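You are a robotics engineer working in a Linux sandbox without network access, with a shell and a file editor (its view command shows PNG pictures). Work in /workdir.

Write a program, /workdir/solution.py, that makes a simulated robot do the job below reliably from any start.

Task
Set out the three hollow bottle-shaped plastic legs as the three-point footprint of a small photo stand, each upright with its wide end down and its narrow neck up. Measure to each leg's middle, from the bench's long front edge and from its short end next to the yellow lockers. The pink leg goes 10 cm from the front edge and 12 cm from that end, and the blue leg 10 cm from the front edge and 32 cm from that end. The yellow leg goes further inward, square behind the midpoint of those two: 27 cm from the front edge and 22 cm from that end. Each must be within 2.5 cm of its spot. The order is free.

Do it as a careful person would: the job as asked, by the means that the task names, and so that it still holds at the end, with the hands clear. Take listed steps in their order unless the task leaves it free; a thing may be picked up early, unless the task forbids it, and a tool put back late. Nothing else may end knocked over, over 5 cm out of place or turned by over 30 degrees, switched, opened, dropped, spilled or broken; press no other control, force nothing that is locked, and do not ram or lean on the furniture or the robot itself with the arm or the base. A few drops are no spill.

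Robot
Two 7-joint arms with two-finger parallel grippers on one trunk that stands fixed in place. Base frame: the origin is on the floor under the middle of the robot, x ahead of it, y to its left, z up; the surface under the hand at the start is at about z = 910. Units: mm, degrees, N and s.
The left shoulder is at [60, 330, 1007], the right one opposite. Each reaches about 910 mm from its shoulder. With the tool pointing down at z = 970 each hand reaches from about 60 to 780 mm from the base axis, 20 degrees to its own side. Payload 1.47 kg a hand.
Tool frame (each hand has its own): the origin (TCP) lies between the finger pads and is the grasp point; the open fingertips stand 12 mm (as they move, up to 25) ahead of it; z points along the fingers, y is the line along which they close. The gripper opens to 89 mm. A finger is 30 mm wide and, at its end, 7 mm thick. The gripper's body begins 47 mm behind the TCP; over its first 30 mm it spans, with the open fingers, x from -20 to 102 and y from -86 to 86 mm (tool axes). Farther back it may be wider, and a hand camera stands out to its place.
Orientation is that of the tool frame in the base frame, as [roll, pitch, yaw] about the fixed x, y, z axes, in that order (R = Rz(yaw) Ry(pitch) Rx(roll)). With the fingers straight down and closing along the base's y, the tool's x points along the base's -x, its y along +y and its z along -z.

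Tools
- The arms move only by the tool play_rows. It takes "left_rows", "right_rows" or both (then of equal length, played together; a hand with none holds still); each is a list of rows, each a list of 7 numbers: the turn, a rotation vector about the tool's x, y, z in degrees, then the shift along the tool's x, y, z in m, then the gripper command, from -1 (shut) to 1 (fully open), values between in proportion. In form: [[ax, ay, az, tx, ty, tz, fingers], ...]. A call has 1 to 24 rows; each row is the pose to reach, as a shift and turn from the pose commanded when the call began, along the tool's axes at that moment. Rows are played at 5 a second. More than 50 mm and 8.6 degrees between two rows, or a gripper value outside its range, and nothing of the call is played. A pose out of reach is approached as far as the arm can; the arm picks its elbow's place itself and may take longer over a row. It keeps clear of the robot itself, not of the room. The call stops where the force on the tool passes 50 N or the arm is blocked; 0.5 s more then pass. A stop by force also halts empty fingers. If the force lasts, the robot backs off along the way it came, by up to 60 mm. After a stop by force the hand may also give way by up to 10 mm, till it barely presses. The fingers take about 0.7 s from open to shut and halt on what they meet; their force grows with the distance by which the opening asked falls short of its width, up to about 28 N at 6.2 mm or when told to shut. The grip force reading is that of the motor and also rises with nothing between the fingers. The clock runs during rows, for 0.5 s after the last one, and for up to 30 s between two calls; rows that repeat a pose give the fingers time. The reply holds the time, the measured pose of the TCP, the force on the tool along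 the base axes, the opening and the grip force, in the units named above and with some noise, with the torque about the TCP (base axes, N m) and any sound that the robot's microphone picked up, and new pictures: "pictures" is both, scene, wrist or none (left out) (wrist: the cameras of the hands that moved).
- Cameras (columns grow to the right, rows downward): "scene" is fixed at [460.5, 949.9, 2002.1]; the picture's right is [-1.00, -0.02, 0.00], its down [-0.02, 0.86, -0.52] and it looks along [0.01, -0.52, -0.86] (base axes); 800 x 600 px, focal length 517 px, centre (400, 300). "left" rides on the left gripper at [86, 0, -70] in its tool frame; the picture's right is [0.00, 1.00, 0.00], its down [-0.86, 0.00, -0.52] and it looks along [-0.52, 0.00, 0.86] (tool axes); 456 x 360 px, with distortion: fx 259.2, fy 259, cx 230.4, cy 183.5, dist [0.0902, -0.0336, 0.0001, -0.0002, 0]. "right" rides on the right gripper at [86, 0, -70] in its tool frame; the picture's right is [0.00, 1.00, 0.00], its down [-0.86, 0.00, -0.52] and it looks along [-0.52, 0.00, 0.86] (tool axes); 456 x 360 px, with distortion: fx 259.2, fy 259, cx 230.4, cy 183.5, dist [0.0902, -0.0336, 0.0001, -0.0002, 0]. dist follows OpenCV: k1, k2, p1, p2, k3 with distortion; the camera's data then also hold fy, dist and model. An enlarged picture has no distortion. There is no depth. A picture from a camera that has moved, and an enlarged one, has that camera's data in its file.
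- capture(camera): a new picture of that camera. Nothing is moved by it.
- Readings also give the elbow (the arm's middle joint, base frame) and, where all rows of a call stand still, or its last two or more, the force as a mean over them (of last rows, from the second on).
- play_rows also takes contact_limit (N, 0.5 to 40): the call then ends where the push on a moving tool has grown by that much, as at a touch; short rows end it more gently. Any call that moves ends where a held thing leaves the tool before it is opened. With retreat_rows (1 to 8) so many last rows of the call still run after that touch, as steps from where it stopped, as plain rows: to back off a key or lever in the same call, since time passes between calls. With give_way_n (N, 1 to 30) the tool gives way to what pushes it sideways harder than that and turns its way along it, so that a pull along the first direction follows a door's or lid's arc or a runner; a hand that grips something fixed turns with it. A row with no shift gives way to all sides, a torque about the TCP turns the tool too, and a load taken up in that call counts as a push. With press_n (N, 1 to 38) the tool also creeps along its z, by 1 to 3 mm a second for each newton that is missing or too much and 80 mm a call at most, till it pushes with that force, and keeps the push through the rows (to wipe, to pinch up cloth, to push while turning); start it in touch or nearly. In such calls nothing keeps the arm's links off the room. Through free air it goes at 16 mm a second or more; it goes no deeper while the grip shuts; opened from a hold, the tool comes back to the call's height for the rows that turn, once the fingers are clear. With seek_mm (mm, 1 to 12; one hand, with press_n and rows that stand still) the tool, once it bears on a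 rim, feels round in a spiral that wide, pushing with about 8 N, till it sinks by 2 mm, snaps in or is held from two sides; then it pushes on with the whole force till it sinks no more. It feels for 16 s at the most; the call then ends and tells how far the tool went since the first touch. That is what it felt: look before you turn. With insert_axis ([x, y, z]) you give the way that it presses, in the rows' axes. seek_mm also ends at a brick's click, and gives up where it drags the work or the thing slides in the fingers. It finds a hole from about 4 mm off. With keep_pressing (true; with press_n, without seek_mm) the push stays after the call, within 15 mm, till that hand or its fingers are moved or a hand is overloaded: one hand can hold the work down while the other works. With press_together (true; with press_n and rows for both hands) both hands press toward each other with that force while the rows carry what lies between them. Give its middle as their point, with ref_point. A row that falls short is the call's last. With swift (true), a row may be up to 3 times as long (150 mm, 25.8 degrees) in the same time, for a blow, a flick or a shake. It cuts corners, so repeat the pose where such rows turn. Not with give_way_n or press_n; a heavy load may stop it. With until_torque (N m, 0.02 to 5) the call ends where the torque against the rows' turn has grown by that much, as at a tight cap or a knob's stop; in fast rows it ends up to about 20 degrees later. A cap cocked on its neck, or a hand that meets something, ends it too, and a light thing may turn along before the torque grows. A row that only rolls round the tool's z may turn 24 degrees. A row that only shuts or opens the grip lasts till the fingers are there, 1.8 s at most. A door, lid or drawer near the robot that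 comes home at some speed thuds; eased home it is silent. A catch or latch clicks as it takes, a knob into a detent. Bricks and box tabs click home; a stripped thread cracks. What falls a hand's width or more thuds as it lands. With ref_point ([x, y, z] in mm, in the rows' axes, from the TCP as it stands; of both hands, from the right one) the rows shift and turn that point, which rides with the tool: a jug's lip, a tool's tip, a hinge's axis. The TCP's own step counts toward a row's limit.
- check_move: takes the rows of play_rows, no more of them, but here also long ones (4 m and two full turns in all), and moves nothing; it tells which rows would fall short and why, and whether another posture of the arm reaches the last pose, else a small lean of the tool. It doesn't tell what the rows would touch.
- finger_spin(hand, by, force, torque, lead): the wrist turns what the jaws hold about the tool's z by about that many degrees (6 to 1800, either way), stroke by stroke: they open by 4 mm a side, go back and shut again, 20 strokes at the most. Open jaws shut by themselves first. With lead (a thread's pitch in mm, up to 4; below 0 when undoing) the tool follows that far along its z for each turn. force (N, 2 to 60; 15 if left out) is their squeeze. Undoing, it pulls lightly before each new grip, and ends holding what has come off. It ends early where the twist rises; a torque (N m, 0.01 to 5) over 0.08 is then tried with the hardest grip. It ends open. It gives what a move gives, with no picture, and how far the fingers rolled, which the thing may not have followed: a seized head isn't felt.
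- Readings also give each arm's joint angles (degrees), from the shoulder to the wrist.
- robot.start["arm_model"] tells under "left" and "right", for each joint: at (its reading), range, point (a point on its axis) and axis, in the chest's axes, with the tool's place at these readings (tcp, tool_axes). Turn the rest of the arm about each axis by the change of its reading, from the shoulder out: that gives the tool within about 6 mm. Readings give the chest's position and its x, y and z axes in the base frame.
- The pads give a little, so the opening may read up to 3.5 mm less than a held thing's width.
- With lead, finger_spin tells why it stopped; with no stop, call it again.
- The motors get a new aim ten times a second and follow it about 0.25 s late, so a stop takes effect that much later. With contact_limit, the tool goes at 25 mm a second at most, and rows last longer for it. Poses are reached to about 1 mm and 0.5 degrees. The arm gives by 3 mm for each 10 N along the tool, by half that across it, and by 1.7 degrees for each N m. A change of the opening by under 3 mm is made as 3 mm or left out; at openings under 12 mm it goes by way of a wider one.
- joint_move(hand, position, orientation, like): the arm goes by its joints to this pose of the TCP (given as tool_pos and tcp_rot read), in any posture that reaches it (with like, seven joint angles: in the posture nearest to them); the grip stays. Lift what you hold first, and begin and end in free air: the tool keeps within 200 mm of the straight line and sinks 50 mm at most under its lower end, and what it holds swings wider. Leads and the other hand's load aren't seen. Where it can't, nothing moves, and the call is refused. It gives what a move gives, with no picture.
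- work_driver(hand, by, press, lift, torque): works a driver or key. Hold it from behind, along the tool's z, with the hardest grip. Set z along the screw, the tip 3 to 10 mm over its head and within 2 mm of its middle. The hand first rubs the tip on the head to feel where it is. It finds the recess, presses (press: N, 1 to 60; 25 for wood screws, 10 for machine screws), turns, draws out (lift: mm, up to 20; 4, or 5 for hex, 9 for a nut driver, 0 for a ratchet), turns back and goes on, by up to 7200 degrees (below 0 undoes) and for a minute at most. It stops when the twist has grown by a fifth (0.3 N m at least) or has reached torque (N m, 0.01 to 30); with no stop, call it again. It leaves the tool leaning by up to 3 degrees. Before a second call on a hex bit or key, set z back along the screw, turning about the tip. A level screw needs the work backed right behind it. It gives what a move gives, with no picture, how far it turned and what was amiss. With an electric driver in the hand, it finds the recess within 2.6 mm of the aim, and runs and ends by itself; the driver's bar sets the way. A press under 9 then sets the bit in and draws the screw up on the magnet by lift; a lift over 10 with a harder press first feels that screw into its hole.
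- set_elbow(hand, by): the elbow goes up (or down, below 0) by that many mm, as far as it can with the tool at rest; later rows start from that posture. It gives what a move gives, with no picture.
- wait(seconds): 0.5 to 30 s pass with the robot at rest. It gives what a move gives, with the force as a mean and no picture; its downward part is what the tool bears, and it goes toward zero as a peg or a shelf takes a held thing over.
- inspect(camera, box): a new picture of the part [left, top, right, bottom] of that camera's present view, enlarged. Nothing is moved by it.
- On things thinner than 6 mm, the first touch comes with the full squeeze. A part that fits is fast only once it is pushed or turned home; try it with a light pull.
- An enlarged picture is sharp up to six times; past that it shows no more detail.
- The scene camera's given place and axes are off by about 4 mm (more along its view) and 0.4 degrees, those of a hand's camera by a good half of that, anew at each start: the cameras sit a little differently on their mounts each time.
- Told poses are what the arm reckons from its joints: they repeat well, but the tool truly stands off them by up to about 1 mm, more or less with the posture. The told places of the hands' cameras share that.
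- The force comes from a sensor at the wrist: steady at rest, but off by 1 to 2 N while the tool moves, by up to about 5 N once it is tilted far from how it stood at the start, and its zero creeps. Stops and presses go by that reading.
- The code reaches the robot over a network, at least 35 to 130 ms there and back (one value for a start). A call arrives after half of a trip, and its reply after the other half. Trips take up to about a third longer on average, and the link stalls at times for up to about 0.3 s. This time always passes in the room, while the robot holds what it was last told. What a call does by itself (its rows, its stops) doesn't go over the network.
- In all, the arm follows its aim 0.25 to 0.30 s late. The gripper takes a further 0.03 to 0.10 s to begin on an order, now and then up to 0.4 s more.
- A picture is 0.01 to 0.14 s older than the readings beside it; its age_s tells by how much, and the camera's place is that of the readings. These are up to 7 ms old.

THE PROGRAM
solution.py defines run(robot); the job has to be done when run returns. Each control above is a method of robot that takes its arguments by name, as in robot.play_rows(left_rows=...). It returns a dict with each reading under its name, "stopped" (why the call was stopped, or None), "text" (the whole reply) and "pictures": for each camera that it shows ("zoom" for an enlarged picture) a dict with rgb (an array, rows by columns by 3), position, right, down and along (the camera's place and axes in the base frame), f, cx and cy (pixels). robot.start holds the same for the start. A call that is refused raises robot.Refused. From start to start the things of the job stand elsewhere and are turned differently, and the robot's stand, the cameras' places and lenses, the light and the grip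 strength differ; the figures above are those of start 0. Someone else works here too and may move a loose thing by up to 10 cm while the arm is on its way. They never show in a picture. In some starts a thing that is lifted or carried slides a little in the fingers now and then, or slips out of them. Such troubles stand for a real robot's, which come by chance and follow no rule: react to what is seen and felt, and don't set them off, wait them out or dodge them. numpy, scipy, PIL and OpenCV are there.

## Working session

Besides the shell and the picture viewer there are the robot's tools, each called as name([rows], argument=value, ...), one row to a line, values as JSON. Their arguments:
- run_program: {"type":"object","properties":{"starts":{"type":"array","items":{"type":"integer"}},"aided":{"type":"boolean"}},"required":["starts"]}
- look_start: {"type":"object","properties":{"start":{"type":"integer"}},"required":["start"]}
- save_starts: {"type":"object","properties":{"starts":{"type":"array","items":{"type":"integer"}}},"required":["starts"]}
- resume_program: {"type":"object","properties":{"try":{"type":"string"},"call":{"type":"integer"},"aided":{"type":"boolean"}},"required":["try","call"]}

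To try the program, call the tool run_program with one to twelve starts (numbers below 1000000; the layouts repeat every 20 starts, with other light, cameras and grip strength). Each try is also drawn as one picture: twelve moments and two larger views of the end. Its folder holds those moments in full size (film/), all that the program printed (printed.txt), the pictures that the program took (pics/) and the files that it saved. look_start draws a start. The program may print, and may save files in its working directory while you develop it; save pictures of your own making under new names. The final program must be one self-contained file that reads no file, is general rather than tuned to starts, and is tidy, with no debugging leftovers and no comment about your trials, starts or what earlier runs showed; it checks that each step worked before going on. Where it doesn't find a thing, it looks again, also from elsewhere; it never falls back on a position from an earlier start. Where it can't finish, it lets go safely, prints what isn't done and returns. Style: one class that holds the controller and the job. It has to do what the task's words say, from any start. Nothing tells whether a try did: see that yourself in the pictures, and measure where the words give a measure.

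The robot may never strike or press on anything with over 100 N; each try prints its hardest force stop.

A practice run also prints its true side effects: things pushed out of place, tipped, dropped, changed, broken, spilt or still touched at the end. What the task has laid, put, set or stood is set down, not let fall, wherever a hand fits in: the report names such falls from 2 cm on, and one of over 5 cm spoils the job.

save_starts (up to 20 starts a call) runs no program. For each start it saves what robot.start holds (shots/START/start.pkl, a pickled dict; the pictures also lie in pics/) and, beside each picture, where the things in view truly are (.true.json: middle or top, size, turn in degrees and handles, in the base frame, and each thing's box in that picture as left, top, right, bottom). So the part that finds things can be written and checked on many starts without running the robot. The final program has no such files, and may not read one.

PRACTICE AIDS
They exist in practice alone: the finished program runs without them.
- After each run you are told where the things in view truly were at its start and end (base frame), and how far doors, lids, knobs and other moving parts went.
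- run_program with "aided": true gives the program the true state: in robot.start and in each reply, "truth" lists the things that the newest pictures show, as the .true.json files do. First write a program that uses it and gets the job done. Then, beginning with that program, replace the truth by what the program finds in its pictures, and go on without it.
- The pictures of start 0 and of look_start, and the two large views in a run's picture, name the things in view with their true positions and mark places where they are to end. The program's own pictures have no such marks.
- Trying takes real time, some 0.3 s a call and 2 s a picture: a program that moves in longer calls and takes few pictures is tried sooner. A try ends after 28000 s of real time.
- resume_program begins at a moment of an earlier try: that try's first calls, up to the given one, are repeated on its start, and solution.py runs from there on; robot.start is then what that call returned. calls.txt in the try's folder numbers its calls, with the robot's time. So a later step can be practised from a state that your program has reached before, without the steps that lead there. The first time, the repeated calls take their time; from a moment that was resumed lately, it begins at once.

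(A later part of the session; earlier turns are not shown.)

View /workdir/dbg/m2.png

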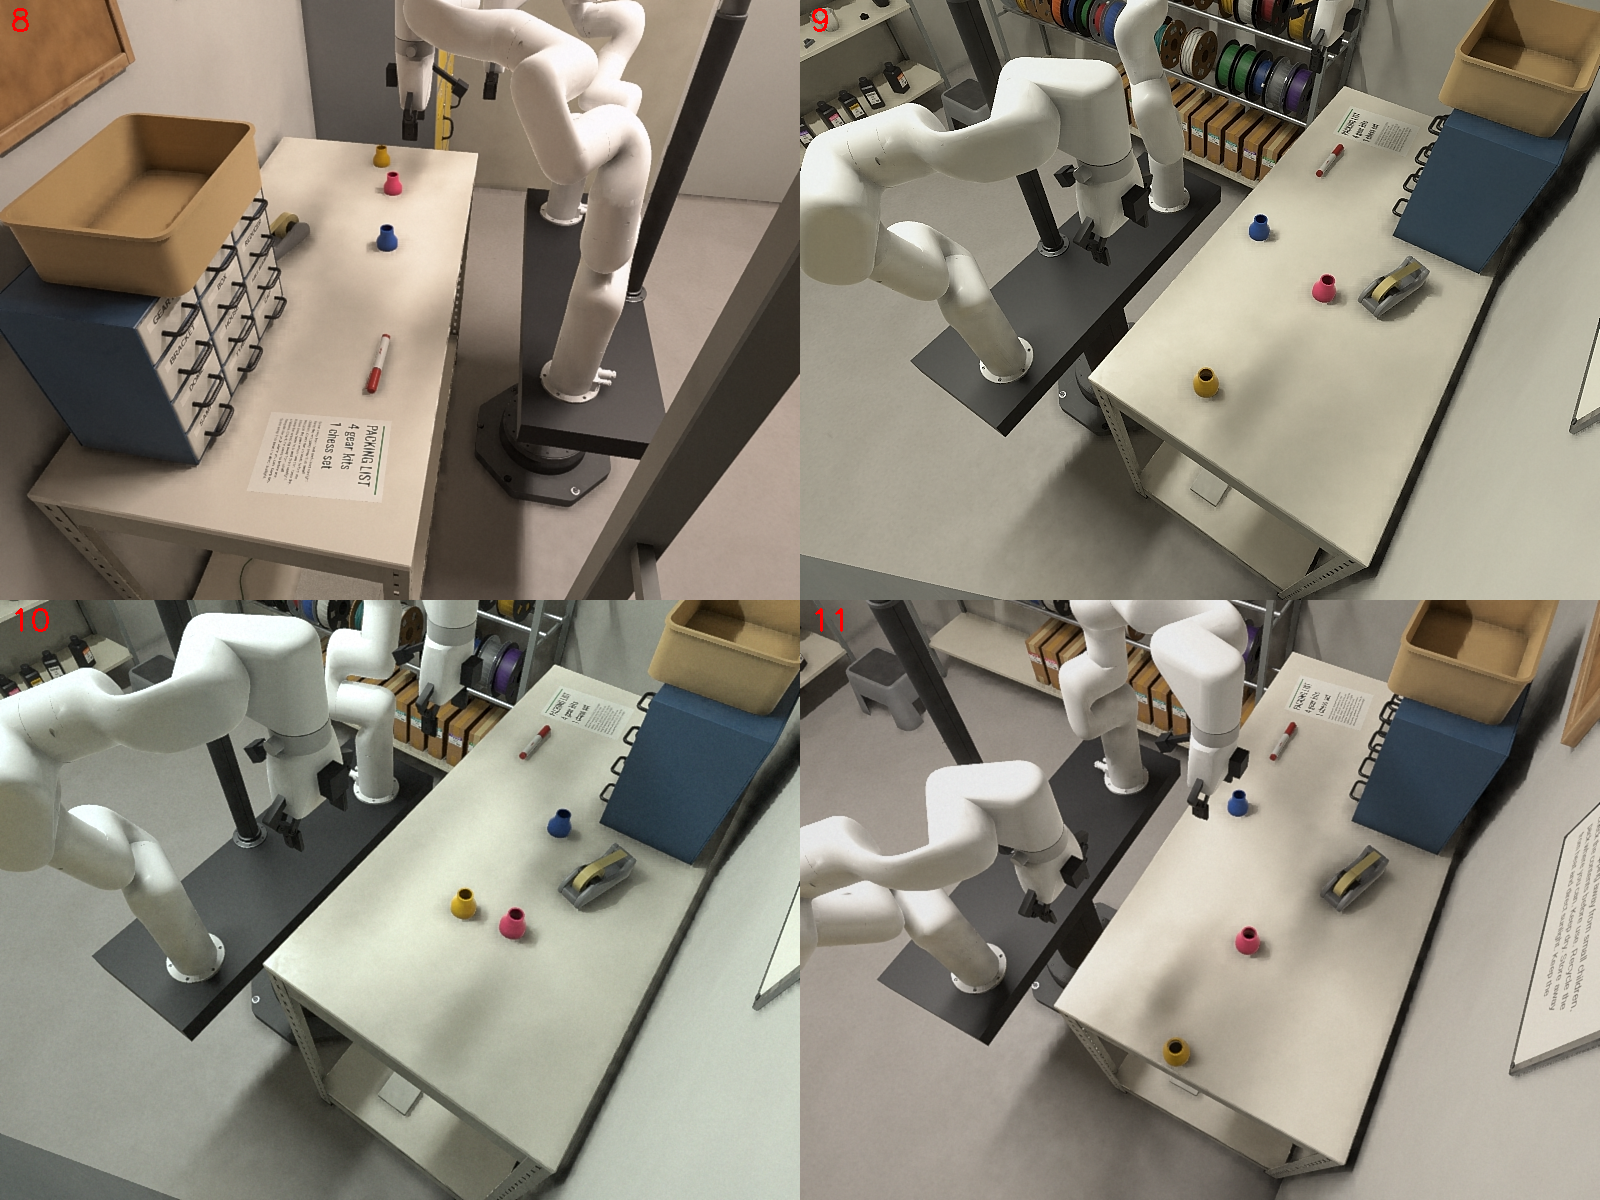

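View /workdir/dbg/m3.png

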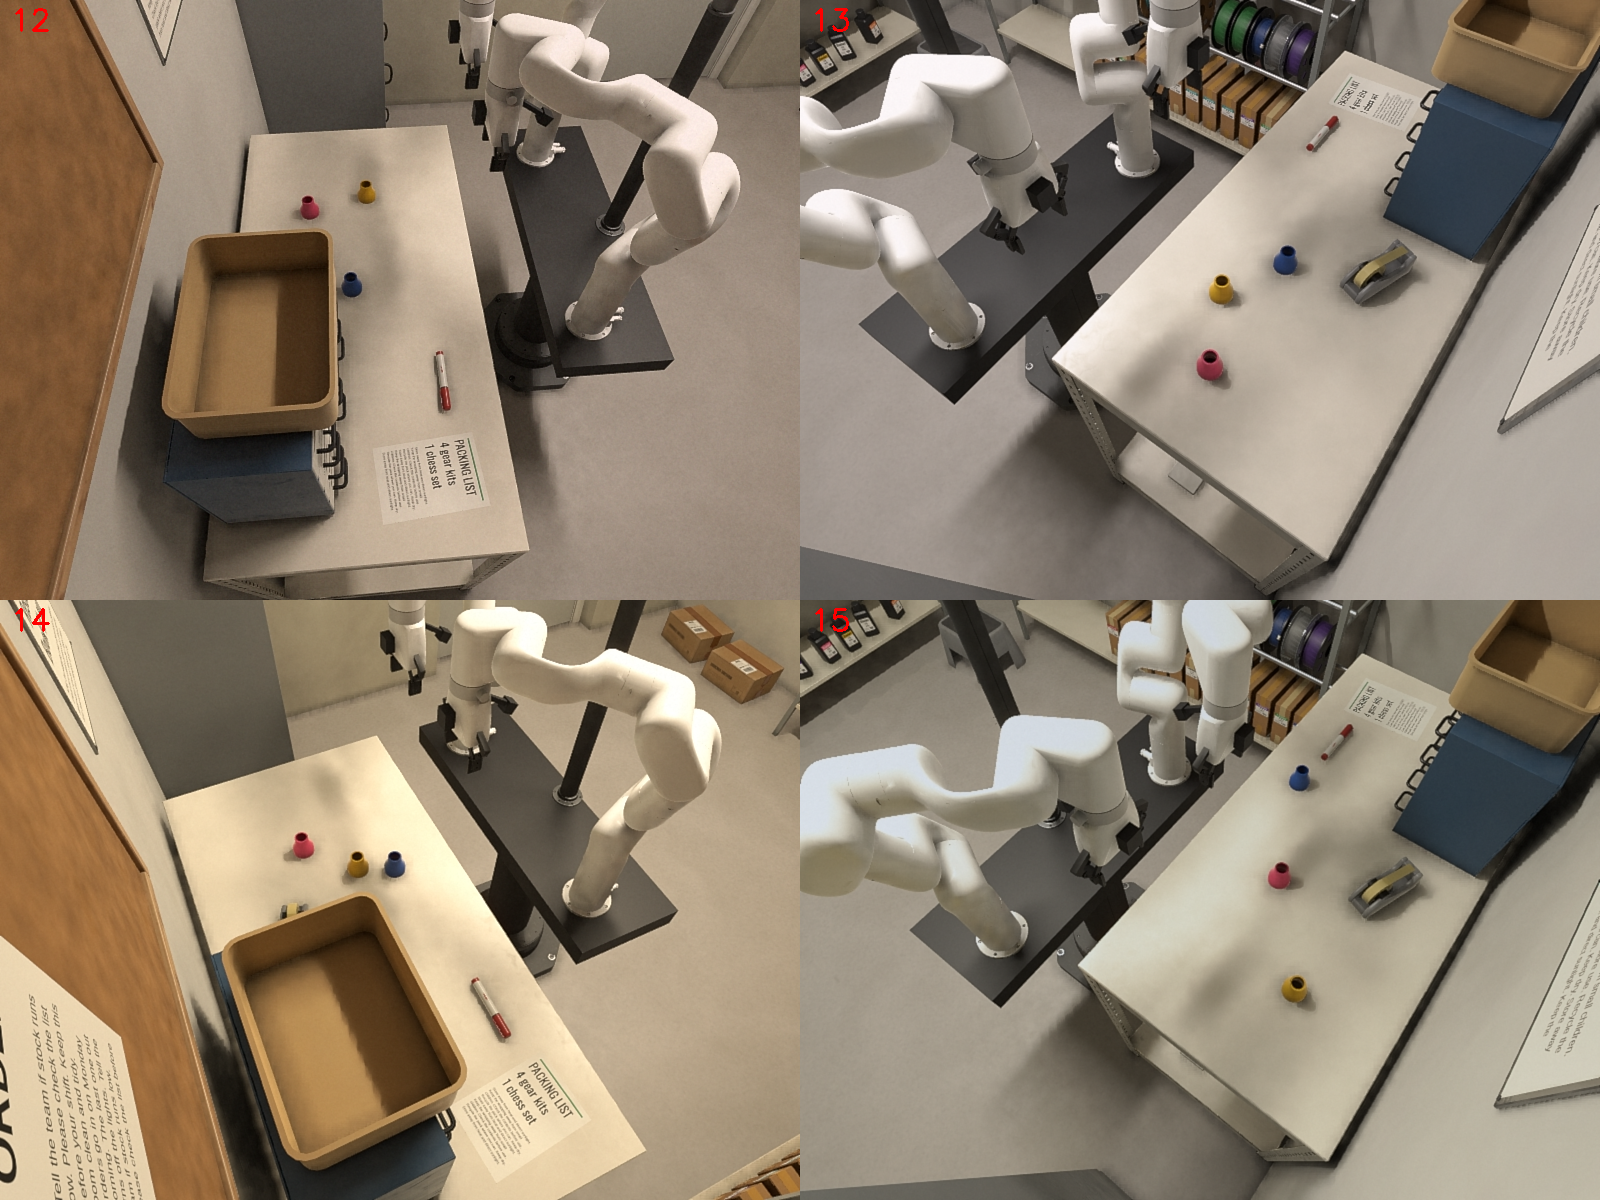

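View /workdir/dbg/m4.png

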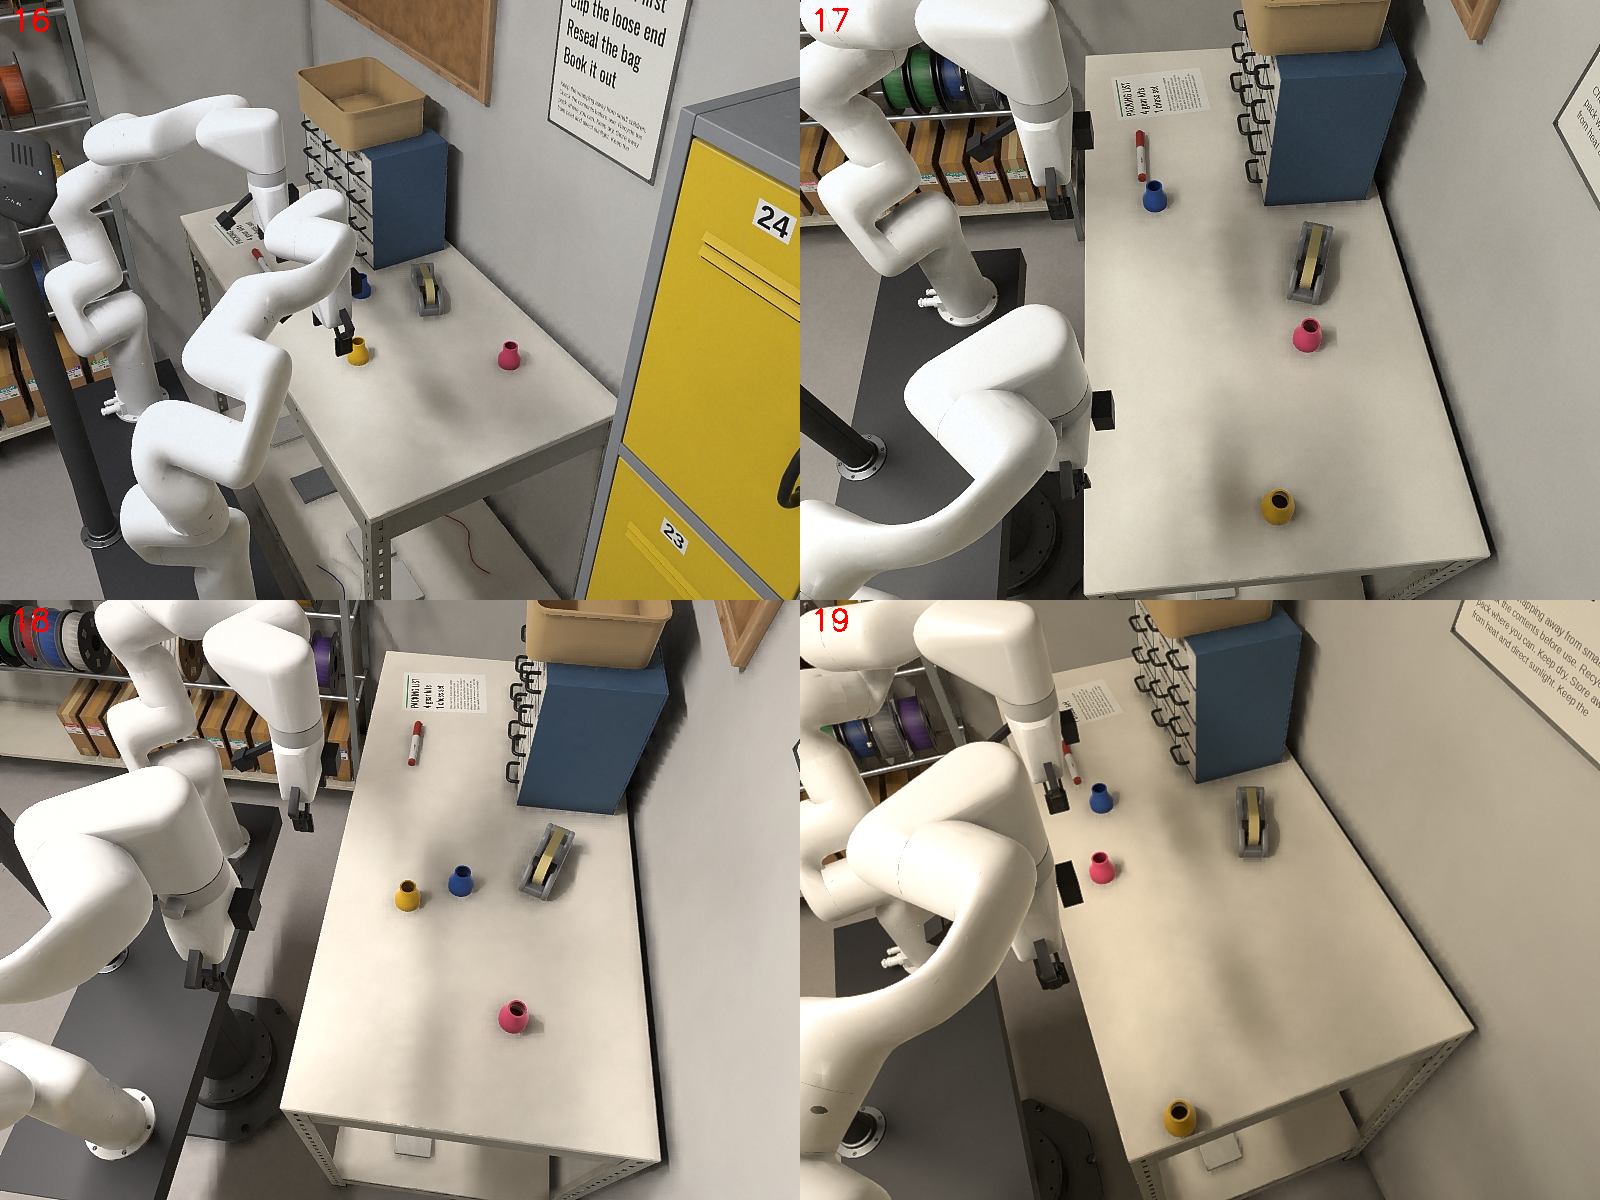

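```bash
cd /workdir; cat > solution.py <<'EOF'
import numpy as np, pickle
from scipy.spatial.transform import Rotation as Rot
def proj(p, X):
    d=np.asarray(X,float)-p['position']
    return np.array([p['cx']+p['f']*d@p['right']/(d@p['along']), p['cy']+p['f']*d@p['down']/(d@p['along'])])
def run(robot):
    s=robot.start
    print([t for t in s['truth']] if not isinstance(s['truth'],dict) else s['truth'])
    sc=s['pictures']['scene']
    log=[]
    for X,w in (([627,-272,935],45),(np.array(s['left_tool_pos'])+[0,0,90],150),(np.array(s['right_tool_pos'])+[0,0,90],150)):
        u=proj(sc,X)
        r=robot.inspect(camera='scene',box=[int(max(0,u[0]-w)),int(max(0,u[1]-w)),int(u[0]+w),int(u[1]+w)])
        print(r.keys(), r['text'], {k:(v if k!='rgb' else v.shape) for k,v in r['pictures']['zoom'].items()})
        log.append(r)
    r=robot.check_move(right_rows=[[0,0,0,-0.3,0,0.1,1],[0,0,0,-0.5,0.2,0.2,1]])
    print(r)
    r=robot.check_move(right_rows=[[0,0,0,-0.2,0,0.1,1]])
    print(r)
    r=robot.check_move(right_rows=[[0,0,90,0,0,0,1],[0,0,179,0,0,0,1]])
    print(r)
    r=robot.check_move(right_rows=[[0,0,-90,0,0,0,1],[0,0,-179,0,0,0,1]])
    print(r)
    rows=[[0,0,0,-0.28*(i+1)/8,-0.046*(i+1)/8,0.1*(i+1)/8,1] for i in range(8)]
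    r=robot.play_rows(right_rows=rows,pictures='both'); log.append(r)
    print(r['text'], r.keys())
    r=robot.inspect(camera='right',box=[130,100,330,300]); log.append(r)
    print({k:(v if k!='rgb' else v.shape) for k,v in r['pictures']['zoom'].items()})
    u=proj(sc,[600,-272,1130]); w=190
    r=robot.inspect(camera='scene',box=[int(max(0,u[0]-w)),int(max(0,u[1]-w)),int(u[0]+w),int(u[1]+w)]); log.append(r)
    r=robot.capture(camera='left'); print(r.keys(), r['text'])
    pickle.dump(log,open('log.pkl','wb'))
EOF
```

```text
(no output)
```

run_program(starts=[4], aided=true)

```text
start 4: the program ran to its end; ended at 4 s after 11 calls; force stops 0; side effects: none; picture: runs/002_start4/film.png
truly, at the start (base frame, mm): pink pipe reducer middle [653.0, -176.0, 935.0], turned -14.0 degrees; packing bench top top [630.0, 250.0, 910.0], turned 90.0 degrees; blue pipe reducer middle [578.0, 329.0, 935.0], turned -68.0 degrees; yellow pipe reducer middle [627.0, -272.0, 935.0], turned 137.0 degrees
truly, at the end (base frame, mm): pink pipe reducer middle [653.0, -176.0, 935.0], turned -14.0 degrees; packing bench top top [630.0, 250.0, 910.0], turned 90.0 degrees; blue pipe reducer middle [578.0, 329.0, 935.0], turned -68.0 degrees; yellow pipe reducer middle [627.0, -272.0, 935.0], turned 137.0 degrees
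.0, 'tilt': 0, 'foot_top_z': [910.0, 960.0]}], 'pictures': {}}
{'stopped': None, 'text': "right hand would fall short: row 2 (row 2: the arm would meet the robot's body; short by 0.0 mm and 66.0 degrees; another posture of the arm reaches the last pose)", 'right hand would fall short': "row 2 (row 2: the arm would meet the robot's body; short by 0.0 mm and 66.0 degrees; another posture of the arm reaches the last pose)", 'truth': [{'name': 'pink pipe reducer', 'centre': [653.0, -176.0, 935.0], 'size': [50.0, 49.0, 50.0], 'yaw': -14.0, 'tilt': 0, 'foot_top_z': [910.0, 960.0]}, {'name': 'packing bench top', 'top': [630.0, 250.0, 910.0], 'size': [1140.0, 540.0], 'yaw': 90.0}, {'name': 'blue pipe reducer', 'centre': [578.0, 329.0, 935.0], 'size': [50.0, 49.0, 50.0], 'yaw': -68.0, 'tilt': 0, 'foot_top_z': [910.0, 960.0]}, {'name': 'yellow pipe reducer', 'centre': [627.0, -272.0, 935.0], 'size': [50.0, 49.0, 50.0], 'yaw': 137.0, 'tilt': 0, 'foot_top_z': [910.0, 960.0]}], 'pictures': {}}
t: 3.8
left_tool_pos: [386.6, 65.5, 1195.3]
left_tcp_rot: [180.0, 0.1, 180.0]
left_wrist_force: [0.0, -0.1, 0.2]
left_moment: [0.0, 0.0, 0.0]
left_opening: 88.8
left_gripper_force: 0.1
left_joint angles: [36.0, -6.1, 2.7, 85.6, 0.2, 100.4, -141.2]
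left_elbow: [76.0, 316.0, 1304.3]
right_tool_pos: [599.1, -271.6, 1049.1]
right_tcp_rot: [180.0, 0.0, -180.0]
right_wrist_force: [-0.1, -0.1, 0.1]
right_moment: [0.02, -0.02, 0.0]
right_opening: 88.8
right_gripper_force: 0.1
right_joint angles: [14.0, 12.8, -9.1, 87.8, 2.1, 79.6, -175.2]
right_elbow: [173.8, -310.0, 1281.0]
right joints allow a turn about the tool's z of: [360.0, 0.0]
chest position: [0.1, -0.0, 1007.2]
chest axes: [[1.0, 0.0, 0.0], [0.0, 1.0, 0.0], [0.0, 0.0, 1.0]] dict_keys(['stopped', 'text', 't', 'left_tool_pos', 'left_tcp_rot', 'left_wrist_force', 'left_moment', 'left_opening', 'left_gripper_force', 'left_joint angles', 'left_elbow', 'right_tool_pos', 'right_tcp_rot', 'right_wrist_force', 'right_moment', 'right_opening', 'right_gripper_force', 'right_joint angles', 'right_elbow', "right joints allow a turn about the tool's z of", 'chest position', 'chest axes', 'truth', 'pictures'])
{'position': array([ 512.9, -272.5, 1119.7]), 'right': array([-7.e-04,  1.e+00, -0.e+00]), 'down': array([8.564e-01, 6.000e-04, 5.163e-01]), 'along': array([ 5.163e-01,  4.000e-04, -8.564e-01]), 'f': 471.9, 'cx': 228.5, 'cy': 150.8, 'age_s': 0.033, 'rgb': (360, 456, 3)}
dict_keys(['stopped', 'text', 'taken', 'truth', 'pictures']) taken
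```

```bash
cd /workdir; ls -R runs/002_start4; cut -c1-420 runs/002_start4/printed.txt | head -14; cat runs/002_start4/calls.txt | cut -c1-200; python3 -c "
import cv2,glob,numpy as np
fs=sorted(glob.glob('runs/002_start4/pics/*zoom*.png')); print(fs)
ims=[cv2.resize(cv2.imread(f),(600,450)) for f in fs]
for f in fs: print(cv2.imread(f).shape)
ims.append(cv2.resize(cv2.imread(sorted(glob.glob('runs/002_start4/pics/*right*.png'))[-1]),(600,450)))
cv2.imwrite('dbg/z.png',np.vstack([np.hstack(ims[:3]),np.hstack(ims[3:6])]))
"
```

```text
runs/002_start4:
calls.txt
film
film.png
log.pkl
pics
printed.txt
solution.py

runs/002_start4/film:
00_0s.png
01_0s.png
02_0s.png
03_4s.png
04_4s.png
05_4s.png
06_4s.png
07_4s.png
08_4s.png
09_4s.png
10_4s.png
11_4s.png

runs/002_start4/pics:
000_left.json
000_left.png
000_right.json
000_right.png
000_scene.json
000_scene.png
001_zoom.json
001_zoom.png
002_zoom.json
002_zoom.png
003_zoom.json
003_zoom.png
008_right.json
008_right.png
008_scene.json
008_scene.png
009_zoom.json
009_zoom.png
010_zoom.json
010_zoom.png
011_left.json
011_left.png
[{'name': 'pink pipe reducer', 'centre': [653.0, -176.0, 935.0], 'size': [50.0, 49.0, 50.0], 'yaw': -14.0, 'tilt': 0, 'foot_top_z': [910.0, 960.0]}, {'name': 'packing bench top', 'top': [630.0, 250.0, 910.0], 'size': [1140.0, 540.0], 'yaw': 90.0}, {'name': 'blue pipe reducer', 'centre': [578.0, 329.0, 935.0], 'size': [50.0, 49.0, 50.0], 'yaw': -68.0, 'tilt': 0, 'foot_top_z': [910.0, 960.0]}, {'name': 'yellow pipe red
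dict_keys(['stopped', 'text', '6.67 times; it has an f, cx and cy of its own', 'truth', 'pictures']) 6.67 times; it has an f, cx and cy of its own {'position': array([ 380.5, -721.8, 1666.1]), 'right': array([ 0.9721, -0.2345,  0.    ]), 'down': array([-0.1467, -0.6081, -0.7802]), 'along': array([ 0.183 ,  0.7584, -0.6255]), 'f': 4536.6, 'cx': -320.0, 'cy': -1100.0, 'age_s': 0.052, 'rgb': (600, 800, 3)}
dict_keys(['stopped', 'text', '2.00 times; it has an f, cx and cy of its own', 'truth', 'pictures']) 2.00 times; it has an f, cx and cy of its own {'position': array([ 380.5, -721.8, 1666.1]), 'right': array([ 0.9721, -0.2345,  0.    ]), 'down': array([-0.1467, -0.6081, -0.7802]), 'along': array([ 0.183 ,  0.7584, -0.6255]), 'f': 1361.0, 'cx': 692.0, 'cy': 598.0, 'age_s': 0.056, 'rgb': (600, 800, 3)}
dict_keys(['stopped', 'text', '2.00 times; it has an f, cx and cy of its own', 'truth', 'pictures']) 2.00 times; it has an f, cx and cy of its own {'position': array([ 380.5, -721.8, 1666.1]), 'right': array([ 0.9721, -0.2345,  0.    ]), 'down': array([-0.1467, -0.6081, -0.7802]), 'along': array([ 0.183 ,  0.7584, -0.6255]), 'f': 1361.0, 'cx': 778.0, 'cy': 212.0, 'age_s': 0.069, 'rgb': (600, 800, 3)}
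{'stopped': None, 'text': 'right hand would fall short: row 2 (row 2: the arm is stretched; short by 165.0 mm and 0.0 degrees; no clear posture reaches the last pose from here)', 'right hand would fall short': 'row 2 (row 2: the arm is stretched; short by 165.0 mm and 0.0 degrees; no clear posture reaches the last pose from here)', 'truth': [{'name': 'pink pipe reducer', 'centre': [653.0, -176.0, 935.0], 'size': [50.
{'stopped': None, 'text': 'every row is in reach', 'every row is in reach': '', 'truth': [{'name': 'pink pipe reducer', 'centre': [653.0, -176.0, 935.0], 'size': [50.0, 49.0, 50.0], 'yaw': -14.0, 'tilt': 0, 'foot_top_z': [910.0, 960.0]}, {'name': 'packing bench top', 'top': [630.0, 250.0, 910.0], 'size': [1140.0, 540.0], 'yaw': 90.0}, {'name': 'blue pipe reducer', 'centre': [578.0, 329.0, 935.0], 'size': [50.0, 49.0,
{'stopped': None, 'text': 'every row is in reach', 'every row is in reach': '', 'truth': [{'name': 'pink pipe reducer', 'centre': [653.0, -176.0, 935.0], 'size': [50.0, 49.0, 50.0], 'yaw': -14.0, 'tilt': 0, 'foot_top_z': [910.0, 960.0]}, {'name': 'packing bench top', 'top': [630.0, 250.0, 910.0], 'size': [1140.0, 540.0], 'yaw': 90.0}, {'name': 'blue pipe reducer', 'centre': [578.0, 329.0, 935.0], 'size': [50.0, 49.0,
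{'stopped': None, 'text': "right hand would fall short: row 2 (row 2: the arm would meet the robot's body; short by 0.0 mm and 66.0 degrees; another posture of the arm reaches the last pose)", 'right hand would fall short': "row 2 (row 2: the arm would meet the robot's body; short by 0.0 mm and 66.0 degrees; another posture of the arm reaches the last pose)", 'truth': [{'name': 'pink pipe reducer', 'centre': [653.0, 
t: 3.8
left_tool_pos: [386.6, 65.5, 1195.3]
left_tcp_rot: [180.0, 0.1, 180.0]
left_wrist_force: [0.0, -0.1, 0.2]
left_moment: [0.0, 0.0, 0.0]
left_opening: 88.8
1 0.1 s inspect
2 0.1 s inspect
3 0.2 s inspect
4 0.3 s check_move
5 0.3 s check_move
6 0.4 s check_move
7 0.4 s check_move
8 3.8 s play_rows
9 3.8 s inspect
10 3.9 s inspect
11 4.0 s capture
['runs/002_start4/pics/001_zoom.png', 'runs/002_start4/pics/002_zoom.png', 'runs/002_start4/pics/003_zoom.png', 'runs/002_start4/pics/009_zoom.png', 'runs/002_start4/pics/010_zoom.png']
(600, 800, 3)
(600, 800, 3)
(600, 800, 3)
(360, 456, 3)
(600, 800, 3)
```

View /workdir/dbg/z.png

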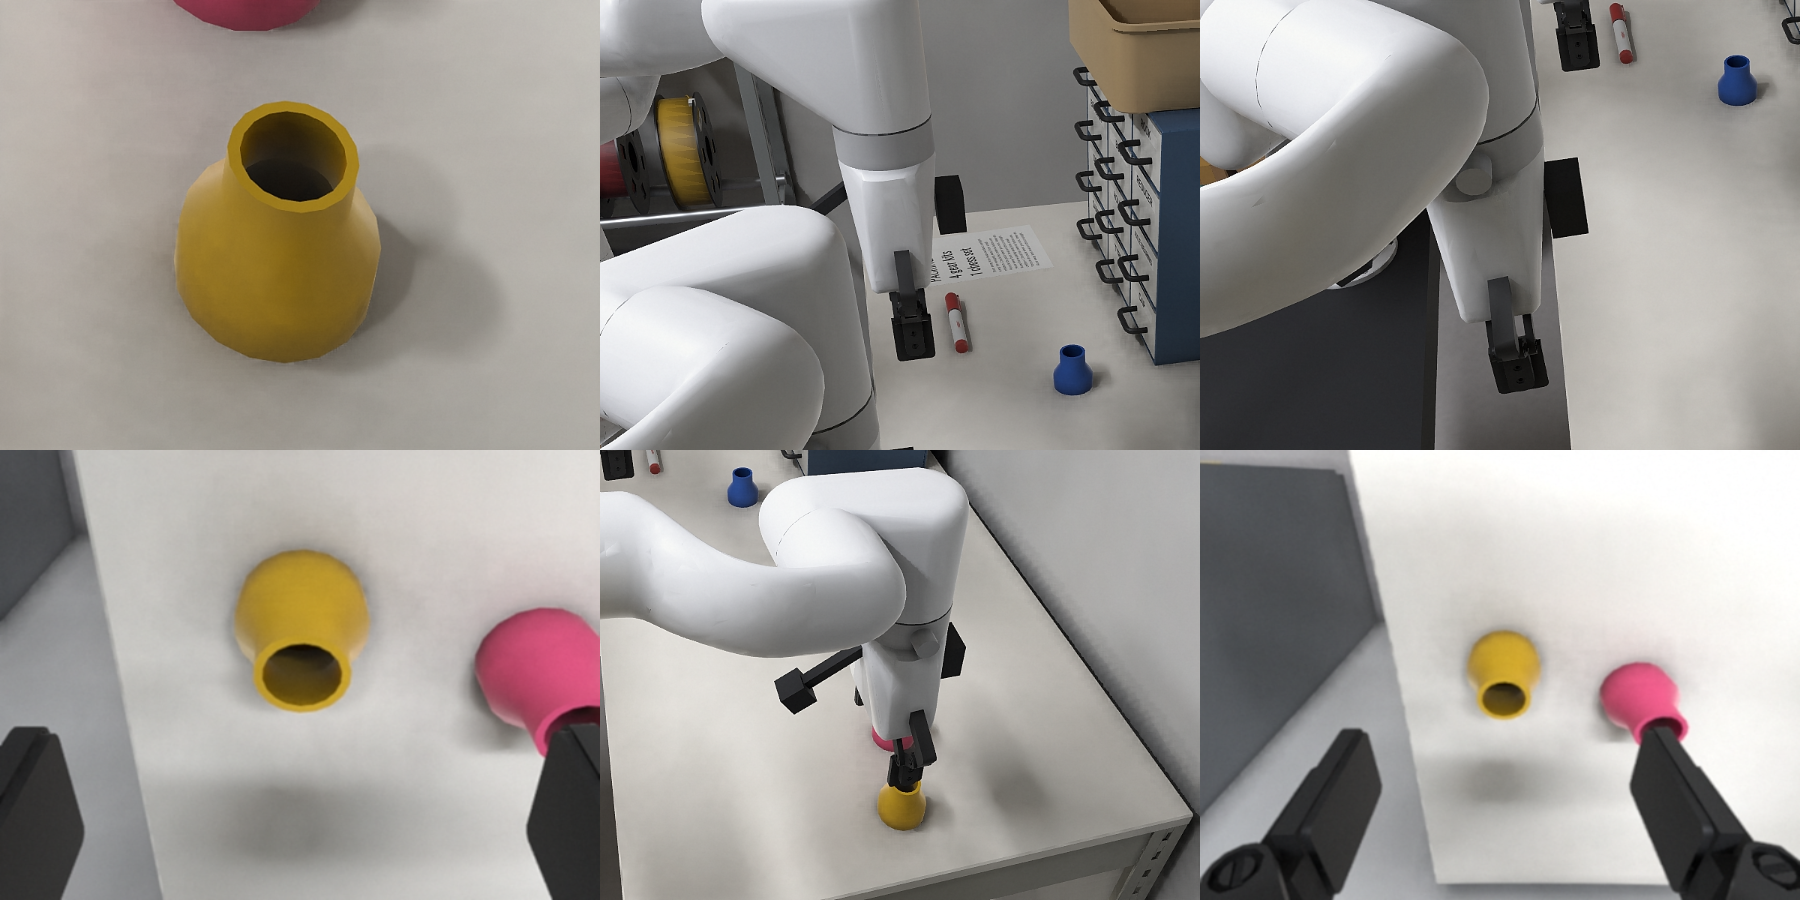

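```bash
cd /workdir; cat > dbg/prof.py <<'EOF'
import pickle, numpy as np, cv2
from scipy.optimize import minimize
log=pickle.load(open('runs/002_start4/log.pkl','rb'))
def proj(p,X):
    d=X-p['position']; w=d@p['along']
    return np.stack([p['cx']+p['f']*(d@p['right'])/w,p['cy']+p['f']*(d@p['down'])/w],-1)
a=np.linspace(0,2*np.pi,40,endpoint=False)
def sil(p,x,y,prof):
    m=np.zeros(p['rgb'].shape[:2],np.uint8)
    rings=[proj(p,np.stack([x+r*np.cos(a),y+r*np.sin(a),910+h+0*a],1)) for r,h in prof]
    for A,B in zip(rings,rings[1:]):
        cv2.fillConvexPoly(m,cv2.convexHull(np.round(np.vstack([A,B])*16).astype(np.int32)),255,cv2.LINE_AA,4)
    return m/255.,rings
from scipy.ndimage import binary_fill_holes,label
data=[]
for p,X,hr in ((log[0]['pictures']['zoom'],(627,-272),(15,35)),(log[4]['pictures']['zoom'],(627,-272),(15,35)),(log[1]['pictures']['zoom'],(578,329),(100,125))):
    h=cv2.cvtColor(p['rgb'],cv2.COLOR_RGB2HSV)
    m=binary_fill_holes((h[...,0]>hr[0])&(h[...,0]<hr[1])&(h[...,1]>110))
    l,_=label(m); u=proj(p,np.array([*X,935.])).astype(int); m=l==l[u[1],u[0]]
    data.append((p,X,m))
def cost(v):
    R,h1,h2,rn=v[:4]; c=0
    for i,(p,X,m) in enumerate(data):
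        s,_=sil(p,X[0]+v[4+2*i],X[1]+v[5+2*i],[(R,0),(R,h1),(rn,h2),(rn,50)])
        c+=np.abs(s-m).sum()/m.sum()
    return c
v=np.array([25,17,35,15,0,0,0,0,0,0.])
for k in range(3):
    r=minimize(cost,v,method='Powell',options=dict(xtol=.02,ftol=1e-4)); v=r.x; print(v.round(1),r.fun)
out=[]
for i,(p,X,m) in enumerate(data):
    s,rings=sil(p,X[0]+v[4+2*i],X[1]+v[5+2*i],[(v[0],0),(v[0],v[1]),(v[3],v[2]),(v[3],50)])
    im=p['rgb'][...,::-1].copy(); ys,xs=np.nonzero(m); k=400/(ys.max()-ys.min()+30); x0=xs.min()-15;y0=ys.min()-15
    im=cv2.warpAffine(im,np.array([[k,0,-k*x0],[0,k,-k*y0]]),(400,400),flags=cv2.INTER_CUBIC)
    for g in rings: cv2.polylines(im,[np.round((g-[x0,y0])*k).astype(np.int32)],True,(0,255,0),1)
    out.append(im)
cv2.imwrite('dbg/z.png',np.hstack(out))
EOF
python3 dbg/prof.py
cat > solution.py <<'EOF'
import numpy as np, pickle
from scipy.spatial.transform import Rotation as Rot
def proj(p, X):
    d=np.asarray(X,float)-p['position']
    return np.array([p['cx']+p['f']*d@p['right']/(d@p['along']), p['cy']+p['f']*d@p['down']/(d@p['along'])])
def rot(yaw,lean): return Rot.from_euler('z',yaw,degrees=True)*Rot.from_euler('y',-lean,degrees=True)*Rot.from_euler('x',180,degrees=True)
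class A:
    def __init__(s,robot):
        s.r=robot; s.last=robot.start
        s.pose={'left':np.array([*robot.start['left_tool_pos'],-180.,0]),'right':np.array([*robot.start['right_tool_pos'],180.,0])}
        s.grip={'left':1,'right':1}
    def go(s,h,q,grip=None,**kw):
        q=np.array(q,float); p=s.pose[h]
        if grip is not None: s.grip[h]=grip
        n=int(max(np.linalg.norm(q[:3]-p[:3])/45,np.hypot(*(q[3:]-p[3:]))/8))+1
        W=[p+(q-p)*(i+1)/n for i in range(n)]
        for k in range(0,n,24):
            R0=rot(*p[3:]); rows=[[*(R0.inv()*rot(*w[3:])).as_rotvec(degrees=True),*(R0.inv().apply(w[:3]-p[:3])/1000),s.grip[h]] for w in W[k:k+24]]
            s.last=s.r.play_rows(**{h+'_rows':[[float(v) for v in r] for r in rows]},**kw); p=W[k:k+24][-1]
        s.pose[h]=q
        print(h,q,'->',s.last[h+'_tool_pos'],s.last[h+'_tcp_rot'],s.last[h+'_joint angles'],s.last[h+'_elbow'],s.last[h+'_opening'],s.last['stopped'],s.last['t'])
        return s.last
def run(robot):
    a=A(robot); sc=robot.start['pictures']['scene']; log=[]
    def shot():
        u=proj(sc,a.pose['right'][:3]-rot(*a.pose['right'][3:]).apply([0,0,120])); w=190
        r=robot.inspect(camera='scene',box=[int(max(0,u[0]-w)),int(max(0,u[1]-w)),int(min(800,u[0]+w)),int(min(600,u[1]+w))]); log.append((dict(a.last),r))
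    a.go('left',[300,330,1200,-120,0])
    a.go('right',[600,-50,1030,166,0]); shot()
    a.go('right',[600,-50,1030,76,0]); shot()
    a.go('right',[600,-50,1030,76,0],grip=0.12); a.go('right',[600,-50,1030,76,0]); shot()
    a.go('right',[600,-50,1030,-14,0]); shot()
    a.go('right',[700,-50,1030,-14,45]); shot()
    a.go('right',[600,-50,1030,-104,0],grip=0.6); shot()
    pickle.dump(log,open('log.pkl','wb'))
EOF
```

```text
[23.6 12.  33.2 14.9 -4.   3.2 -3.5 -0.1 -3.   8.9] 0.13090302090478564
[23.6 12.  32.3 14.9 -4.   3.2 -3.5 -0.1 -3.   8.9] 0.13035059747886196
[23.6 12.  32.3 14.9 -4.   3.2 -3.5 -0.1 -3.   8.9] 0.1303431482522175
```

run_program(starts=[4])

```text
start 4: the program ran to its end; ended at 18 s after 14 calls; force stops 0; side effects: none; picture: runs/003_start4/film.png
truly, at the start (base frame, mm): pink pipe reducer middle [653.0, -176.0, 935.0], turned -14.0 degrees; packing bench top top [630.0, 250.0, 910.0], turned 90.0 degrees; blue pipe reducer middle [578.0, 329.0, 935.0], turned -68.0 degrees; yellow pipe reducer middle [627.0, -272.0, 935.0], turned 137.0 degrees
truly, at the end (base frame, mm): pink pipe reducer middle [653.0, -176.0, 935.0], turned -14.0 degrees; packing bench top top [630.0, 250.0, 910.0], turned 90.0 degrees; blue pipe reducer middle [578.0, 329.0, 935.0], turned -68.0 degrees; yellow pipe reducer middle [627.0, -272.0, 935.0], turned 137.0 degrees; tape dispenser middle [750.0, 180.0, 946.0], turned -110.0 degrees; marker pen middle [450.0, 500.0, 919.0], turned 90.0 degrees
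left [ 300.  330. 1200. -120.    0.] -> [300.1, 330.5, 1200.3] [-179.7, -0.1, -119.9] [17.6, -39.1, -8.9, 110.6, -5.7, 107.8, -111.0] [-75.0, 380.8, 1266.9] 88.8 None 2.4
right [ 600.  -50. 1030.  166.    0.] -> [600.3, -49.5, 1030.5] [-180.0, 0.1, 166.2] [55.5, 33.8, -43.7, 68.5, 22.6, 85.9, -150.8] [200.0, -190.2, 1230.0] 88.8 None 4.8
right [ 600.  -50. 1030.   76.    0.] -> [599.8, -50.2, 1030.2] [180.0, 0.1, 76.0] [62.3, 39.2, -58.1, 67.7, 32.4, 89.2, -65.5] [195.0, -168.0, 1217.0] 88.8 None 7.8
right [ 600.  -50. 1030.   76.    0.] -> [599.9, -50.3, 1030.1] [-179.9, 0.1, 76.1] [62.3, 39.2, -58.1, 67.7, 32.4, 89.2, -65.5] [195.9, -167.9, 1216.1] 50.0 None 9.1
right [ 600.  -50. 1030.   76.    0.] -> [599.9, -50.3, 1030.2] [-179.9, 0.1, 76.1] [62.3, 39.2, -58.1, 67.7, 32.4, 89.2, -65.5] [195.9, -167.9, 1216.1] 50.0 None 9.9
right [ 600.  -50. 1030.  -14.    0.] -> [599.8, -49.9, 1030.7] [-179.9, -0.1, -14.1] [66.9, 45.9, -71.6, 67.0, 43.1, 93.5, 20.0] [193.0, -145.1, 1199.2] 50.0 None 12.9
right [ 700.  -50. 1030.  -14.   45.] -> [700.3, -50.7, 1030.5] [180.0, -44.9, -14.2] [86.1, 60.4, -84.4, 90.7, 47.0, 41.4, 19.0] [129.0, -77.1, 1147.0] 50.0 None 14.9
right [ 600.  -50. 1030. -104.    0.] -> [599.5, -50.4, 1030.0] [-180.0, 0.2, -104.2] [69.0, 53.8, -84.2, 66.2, 54.6, 99.4, 105.8] [195.0, -125.1, 1176.1] 70.8 None 18.2
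```

View /workdir/dbg/z.png

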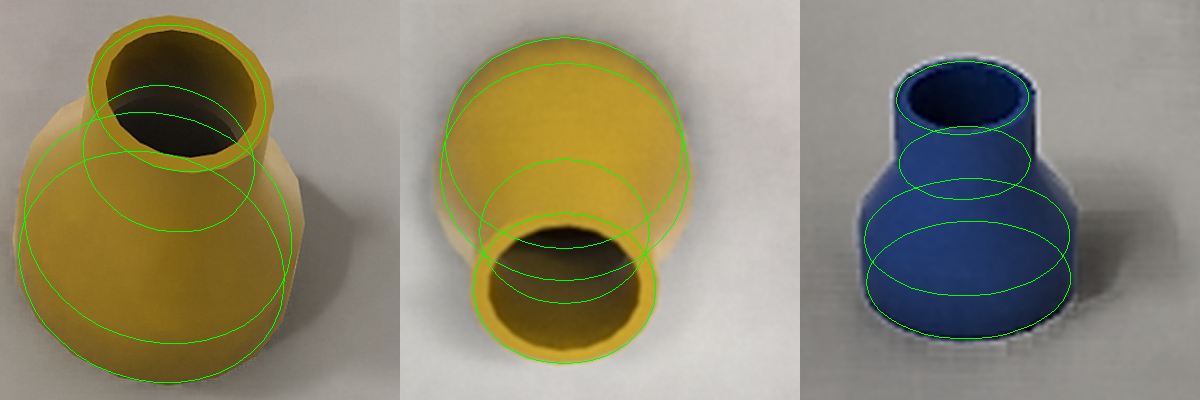

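```bash
cd /workdir; cat > dbg/hand.py <<'EOF'
import pickle, numpy as np, cv2
from scipy.spatial.transform import Rotation as Rot
log=pickle.load(open('runs/003_start4/log.pkl','rb'))
def proj(p,X):
    d=X-p['position']; w=d@p['along']
    return np.stack([p['cx']+p['f']*(d@p['right'])/w,p['cy']+p['f']*(d@p['down'])/w],-1)
out=[]
for (st,r),ax in zip(log,[0,1,1,0,0,1]):
    p=r['pictures']['zoom']; R=Rot.from_euler('xyz',st['right_tcp_rot'],degrees=True); t=np.array(st['right_tool_pos'])
    k=1.5
    us=np.arange(-160,160,1/k); zs=np.arange(-340,60,1/k)
    U,Z=np.meshgrid(us,zs); P=np.zeros(U.shape+(3,)); P[...,ax]=U; P[...,2]=Z
    uv=proj(p,R.apply(P.reshape(-1,3))+t).reshape(U.shape+(2,)).astype(np.float32)
    im=cv2.remap(np.ascontiguousarray(p['rgb'][...,::-1]),uv[...,0],uv[...,1],cv2.INTER_CUBIC)
    im=(255*(im/255.)**0.7).astype(np.uint8); o=im.copy()
    for u in range(-150,160,50): cv2.line(o,(int((u+160)*k),0),(int((u+160)*k),1000),(0,0,255) if u else (0,255,0),1); cv2.putText(im,str(u),(int((u+160)*k),12),0,.4,(255,0,0))
    for z in range(-300,60,50): cv2.line(o,(0,int((z+340)*k)),(1000,int((z+340)*k)),(0,0,255) if z else (0,255,0),1); cv2.putText(im,str(z),(0,int((z+340)*k)),0,.4,(255,0,0))
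    out.append(cv2.addWeighted(im,.6,o,.4,0))
cv2.imwrite('dbg/z.png',np.vstack([np.hstack(out[:3]),np.hstack(out[3:])]))
EOF
python3 dbg/hand.py
```

```text
(no output)
```

View /workdir/dbg/z.png

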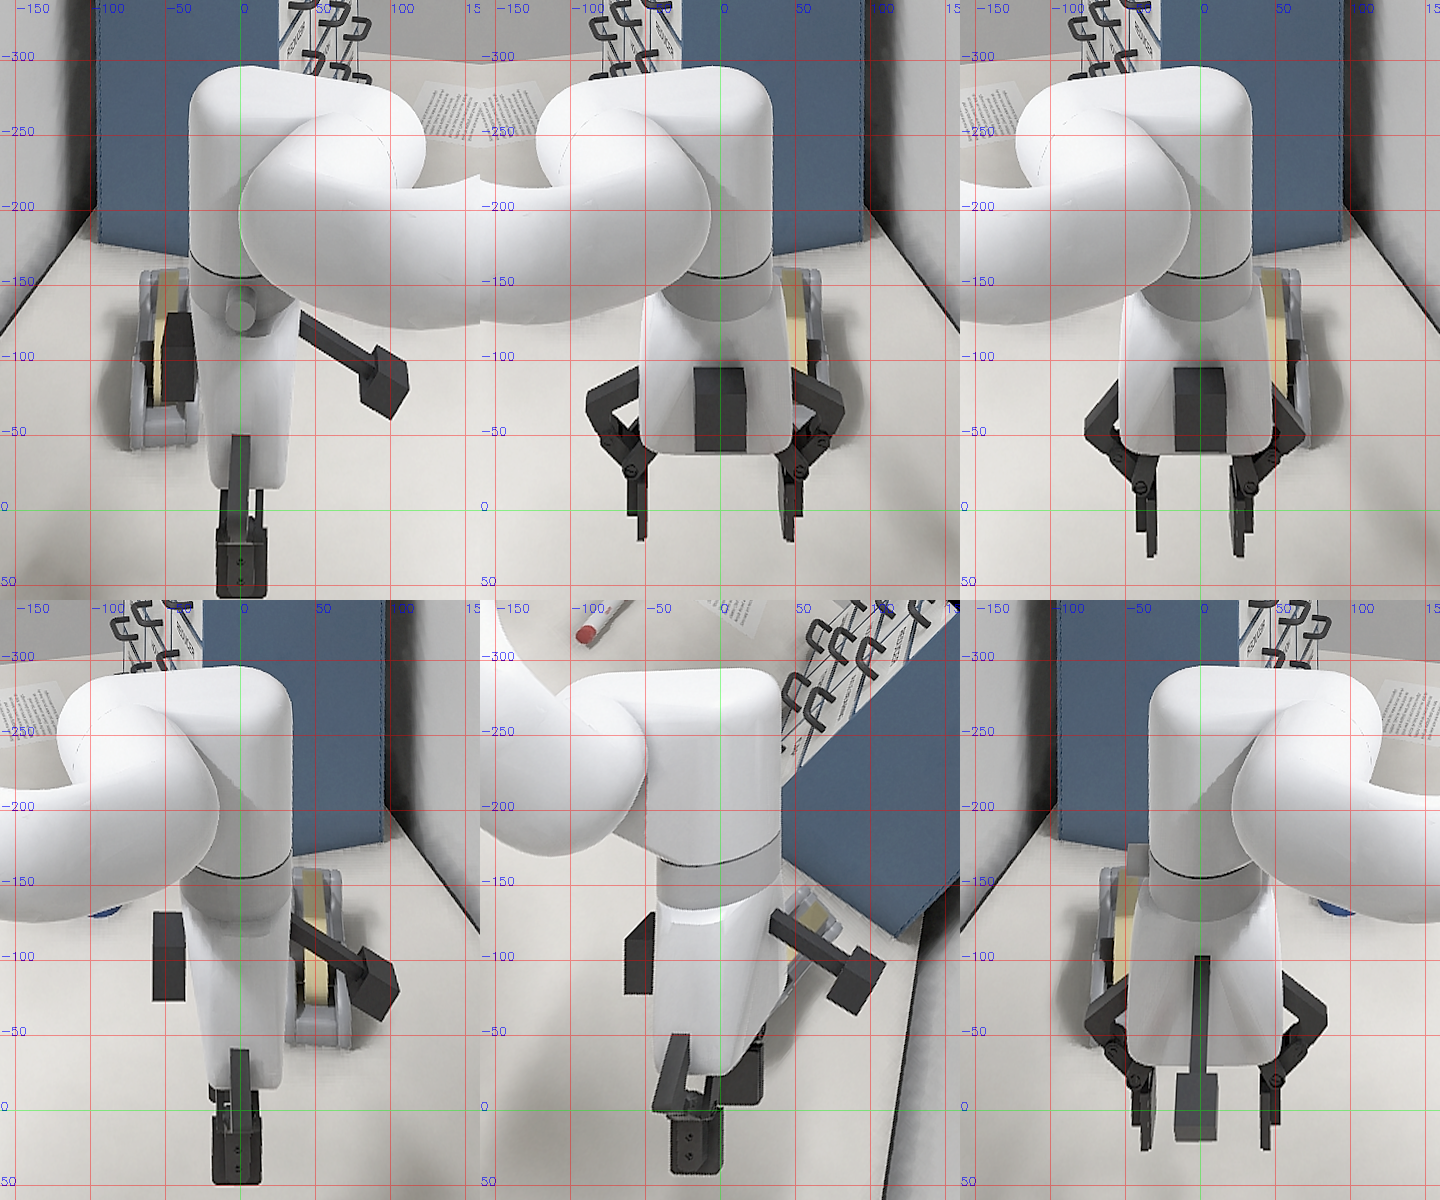

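```bash
cd /workdir; python3 - <<'EOF'
s=open('solution.py').read()
s=s[:s.index('def run(robot)')]+'''
    def jm(s,h,q):
        q=np.array(q,float); m=1 if h=='right' else -1
        phi=np.degrees(np.arctan2(q[1]+330*m,q[0]-60))
        s.last=s.r.joint_move(hand=h,position=list(q[:3]),orientation=list(rot(*q[3:]).as_euler('xyz',degrees=True)),like=[m*phi,-30,0,90,0,90,-m*(q[3]-phi)])
        s.pose[h]=q
        print('JM',h,q,'->',s.last[h+'_tool_pos'],s.last[h+'_tcp_rot'],s.last[h+'_joint angles'],s.last[h+'_elbow'],s.last['stopped'],s.last['t'])
def run(robot):
    a=A(robot); log=[]
    def shot(c):
        r=robot.capture(camera=c); log.append((c,dict(a.last),r))
    a.jm('right',[330,-400,1200,-15,15]); shot('right')
    a.jm('left',[330,400,1200,15,15]); shot('left')
    shot('scene')
    a.go('right',[450,-200,1200,18,25]); shot('right')
    a.go('right',[450,-100,1200,30,50]); shot('right')
    a.go('right',[330,-400,1200,-15,15])
    a.go('left',[440,200,1200,-19,45]); shot('left')
    a.go('left',[440,330,1200,0,45]); shot('left')
    pickle.dump((robot.start,log),open('log.pkl','wb'))
'''
open('solution.py','w').write(s)
EOF
```

```text
(no output)
```

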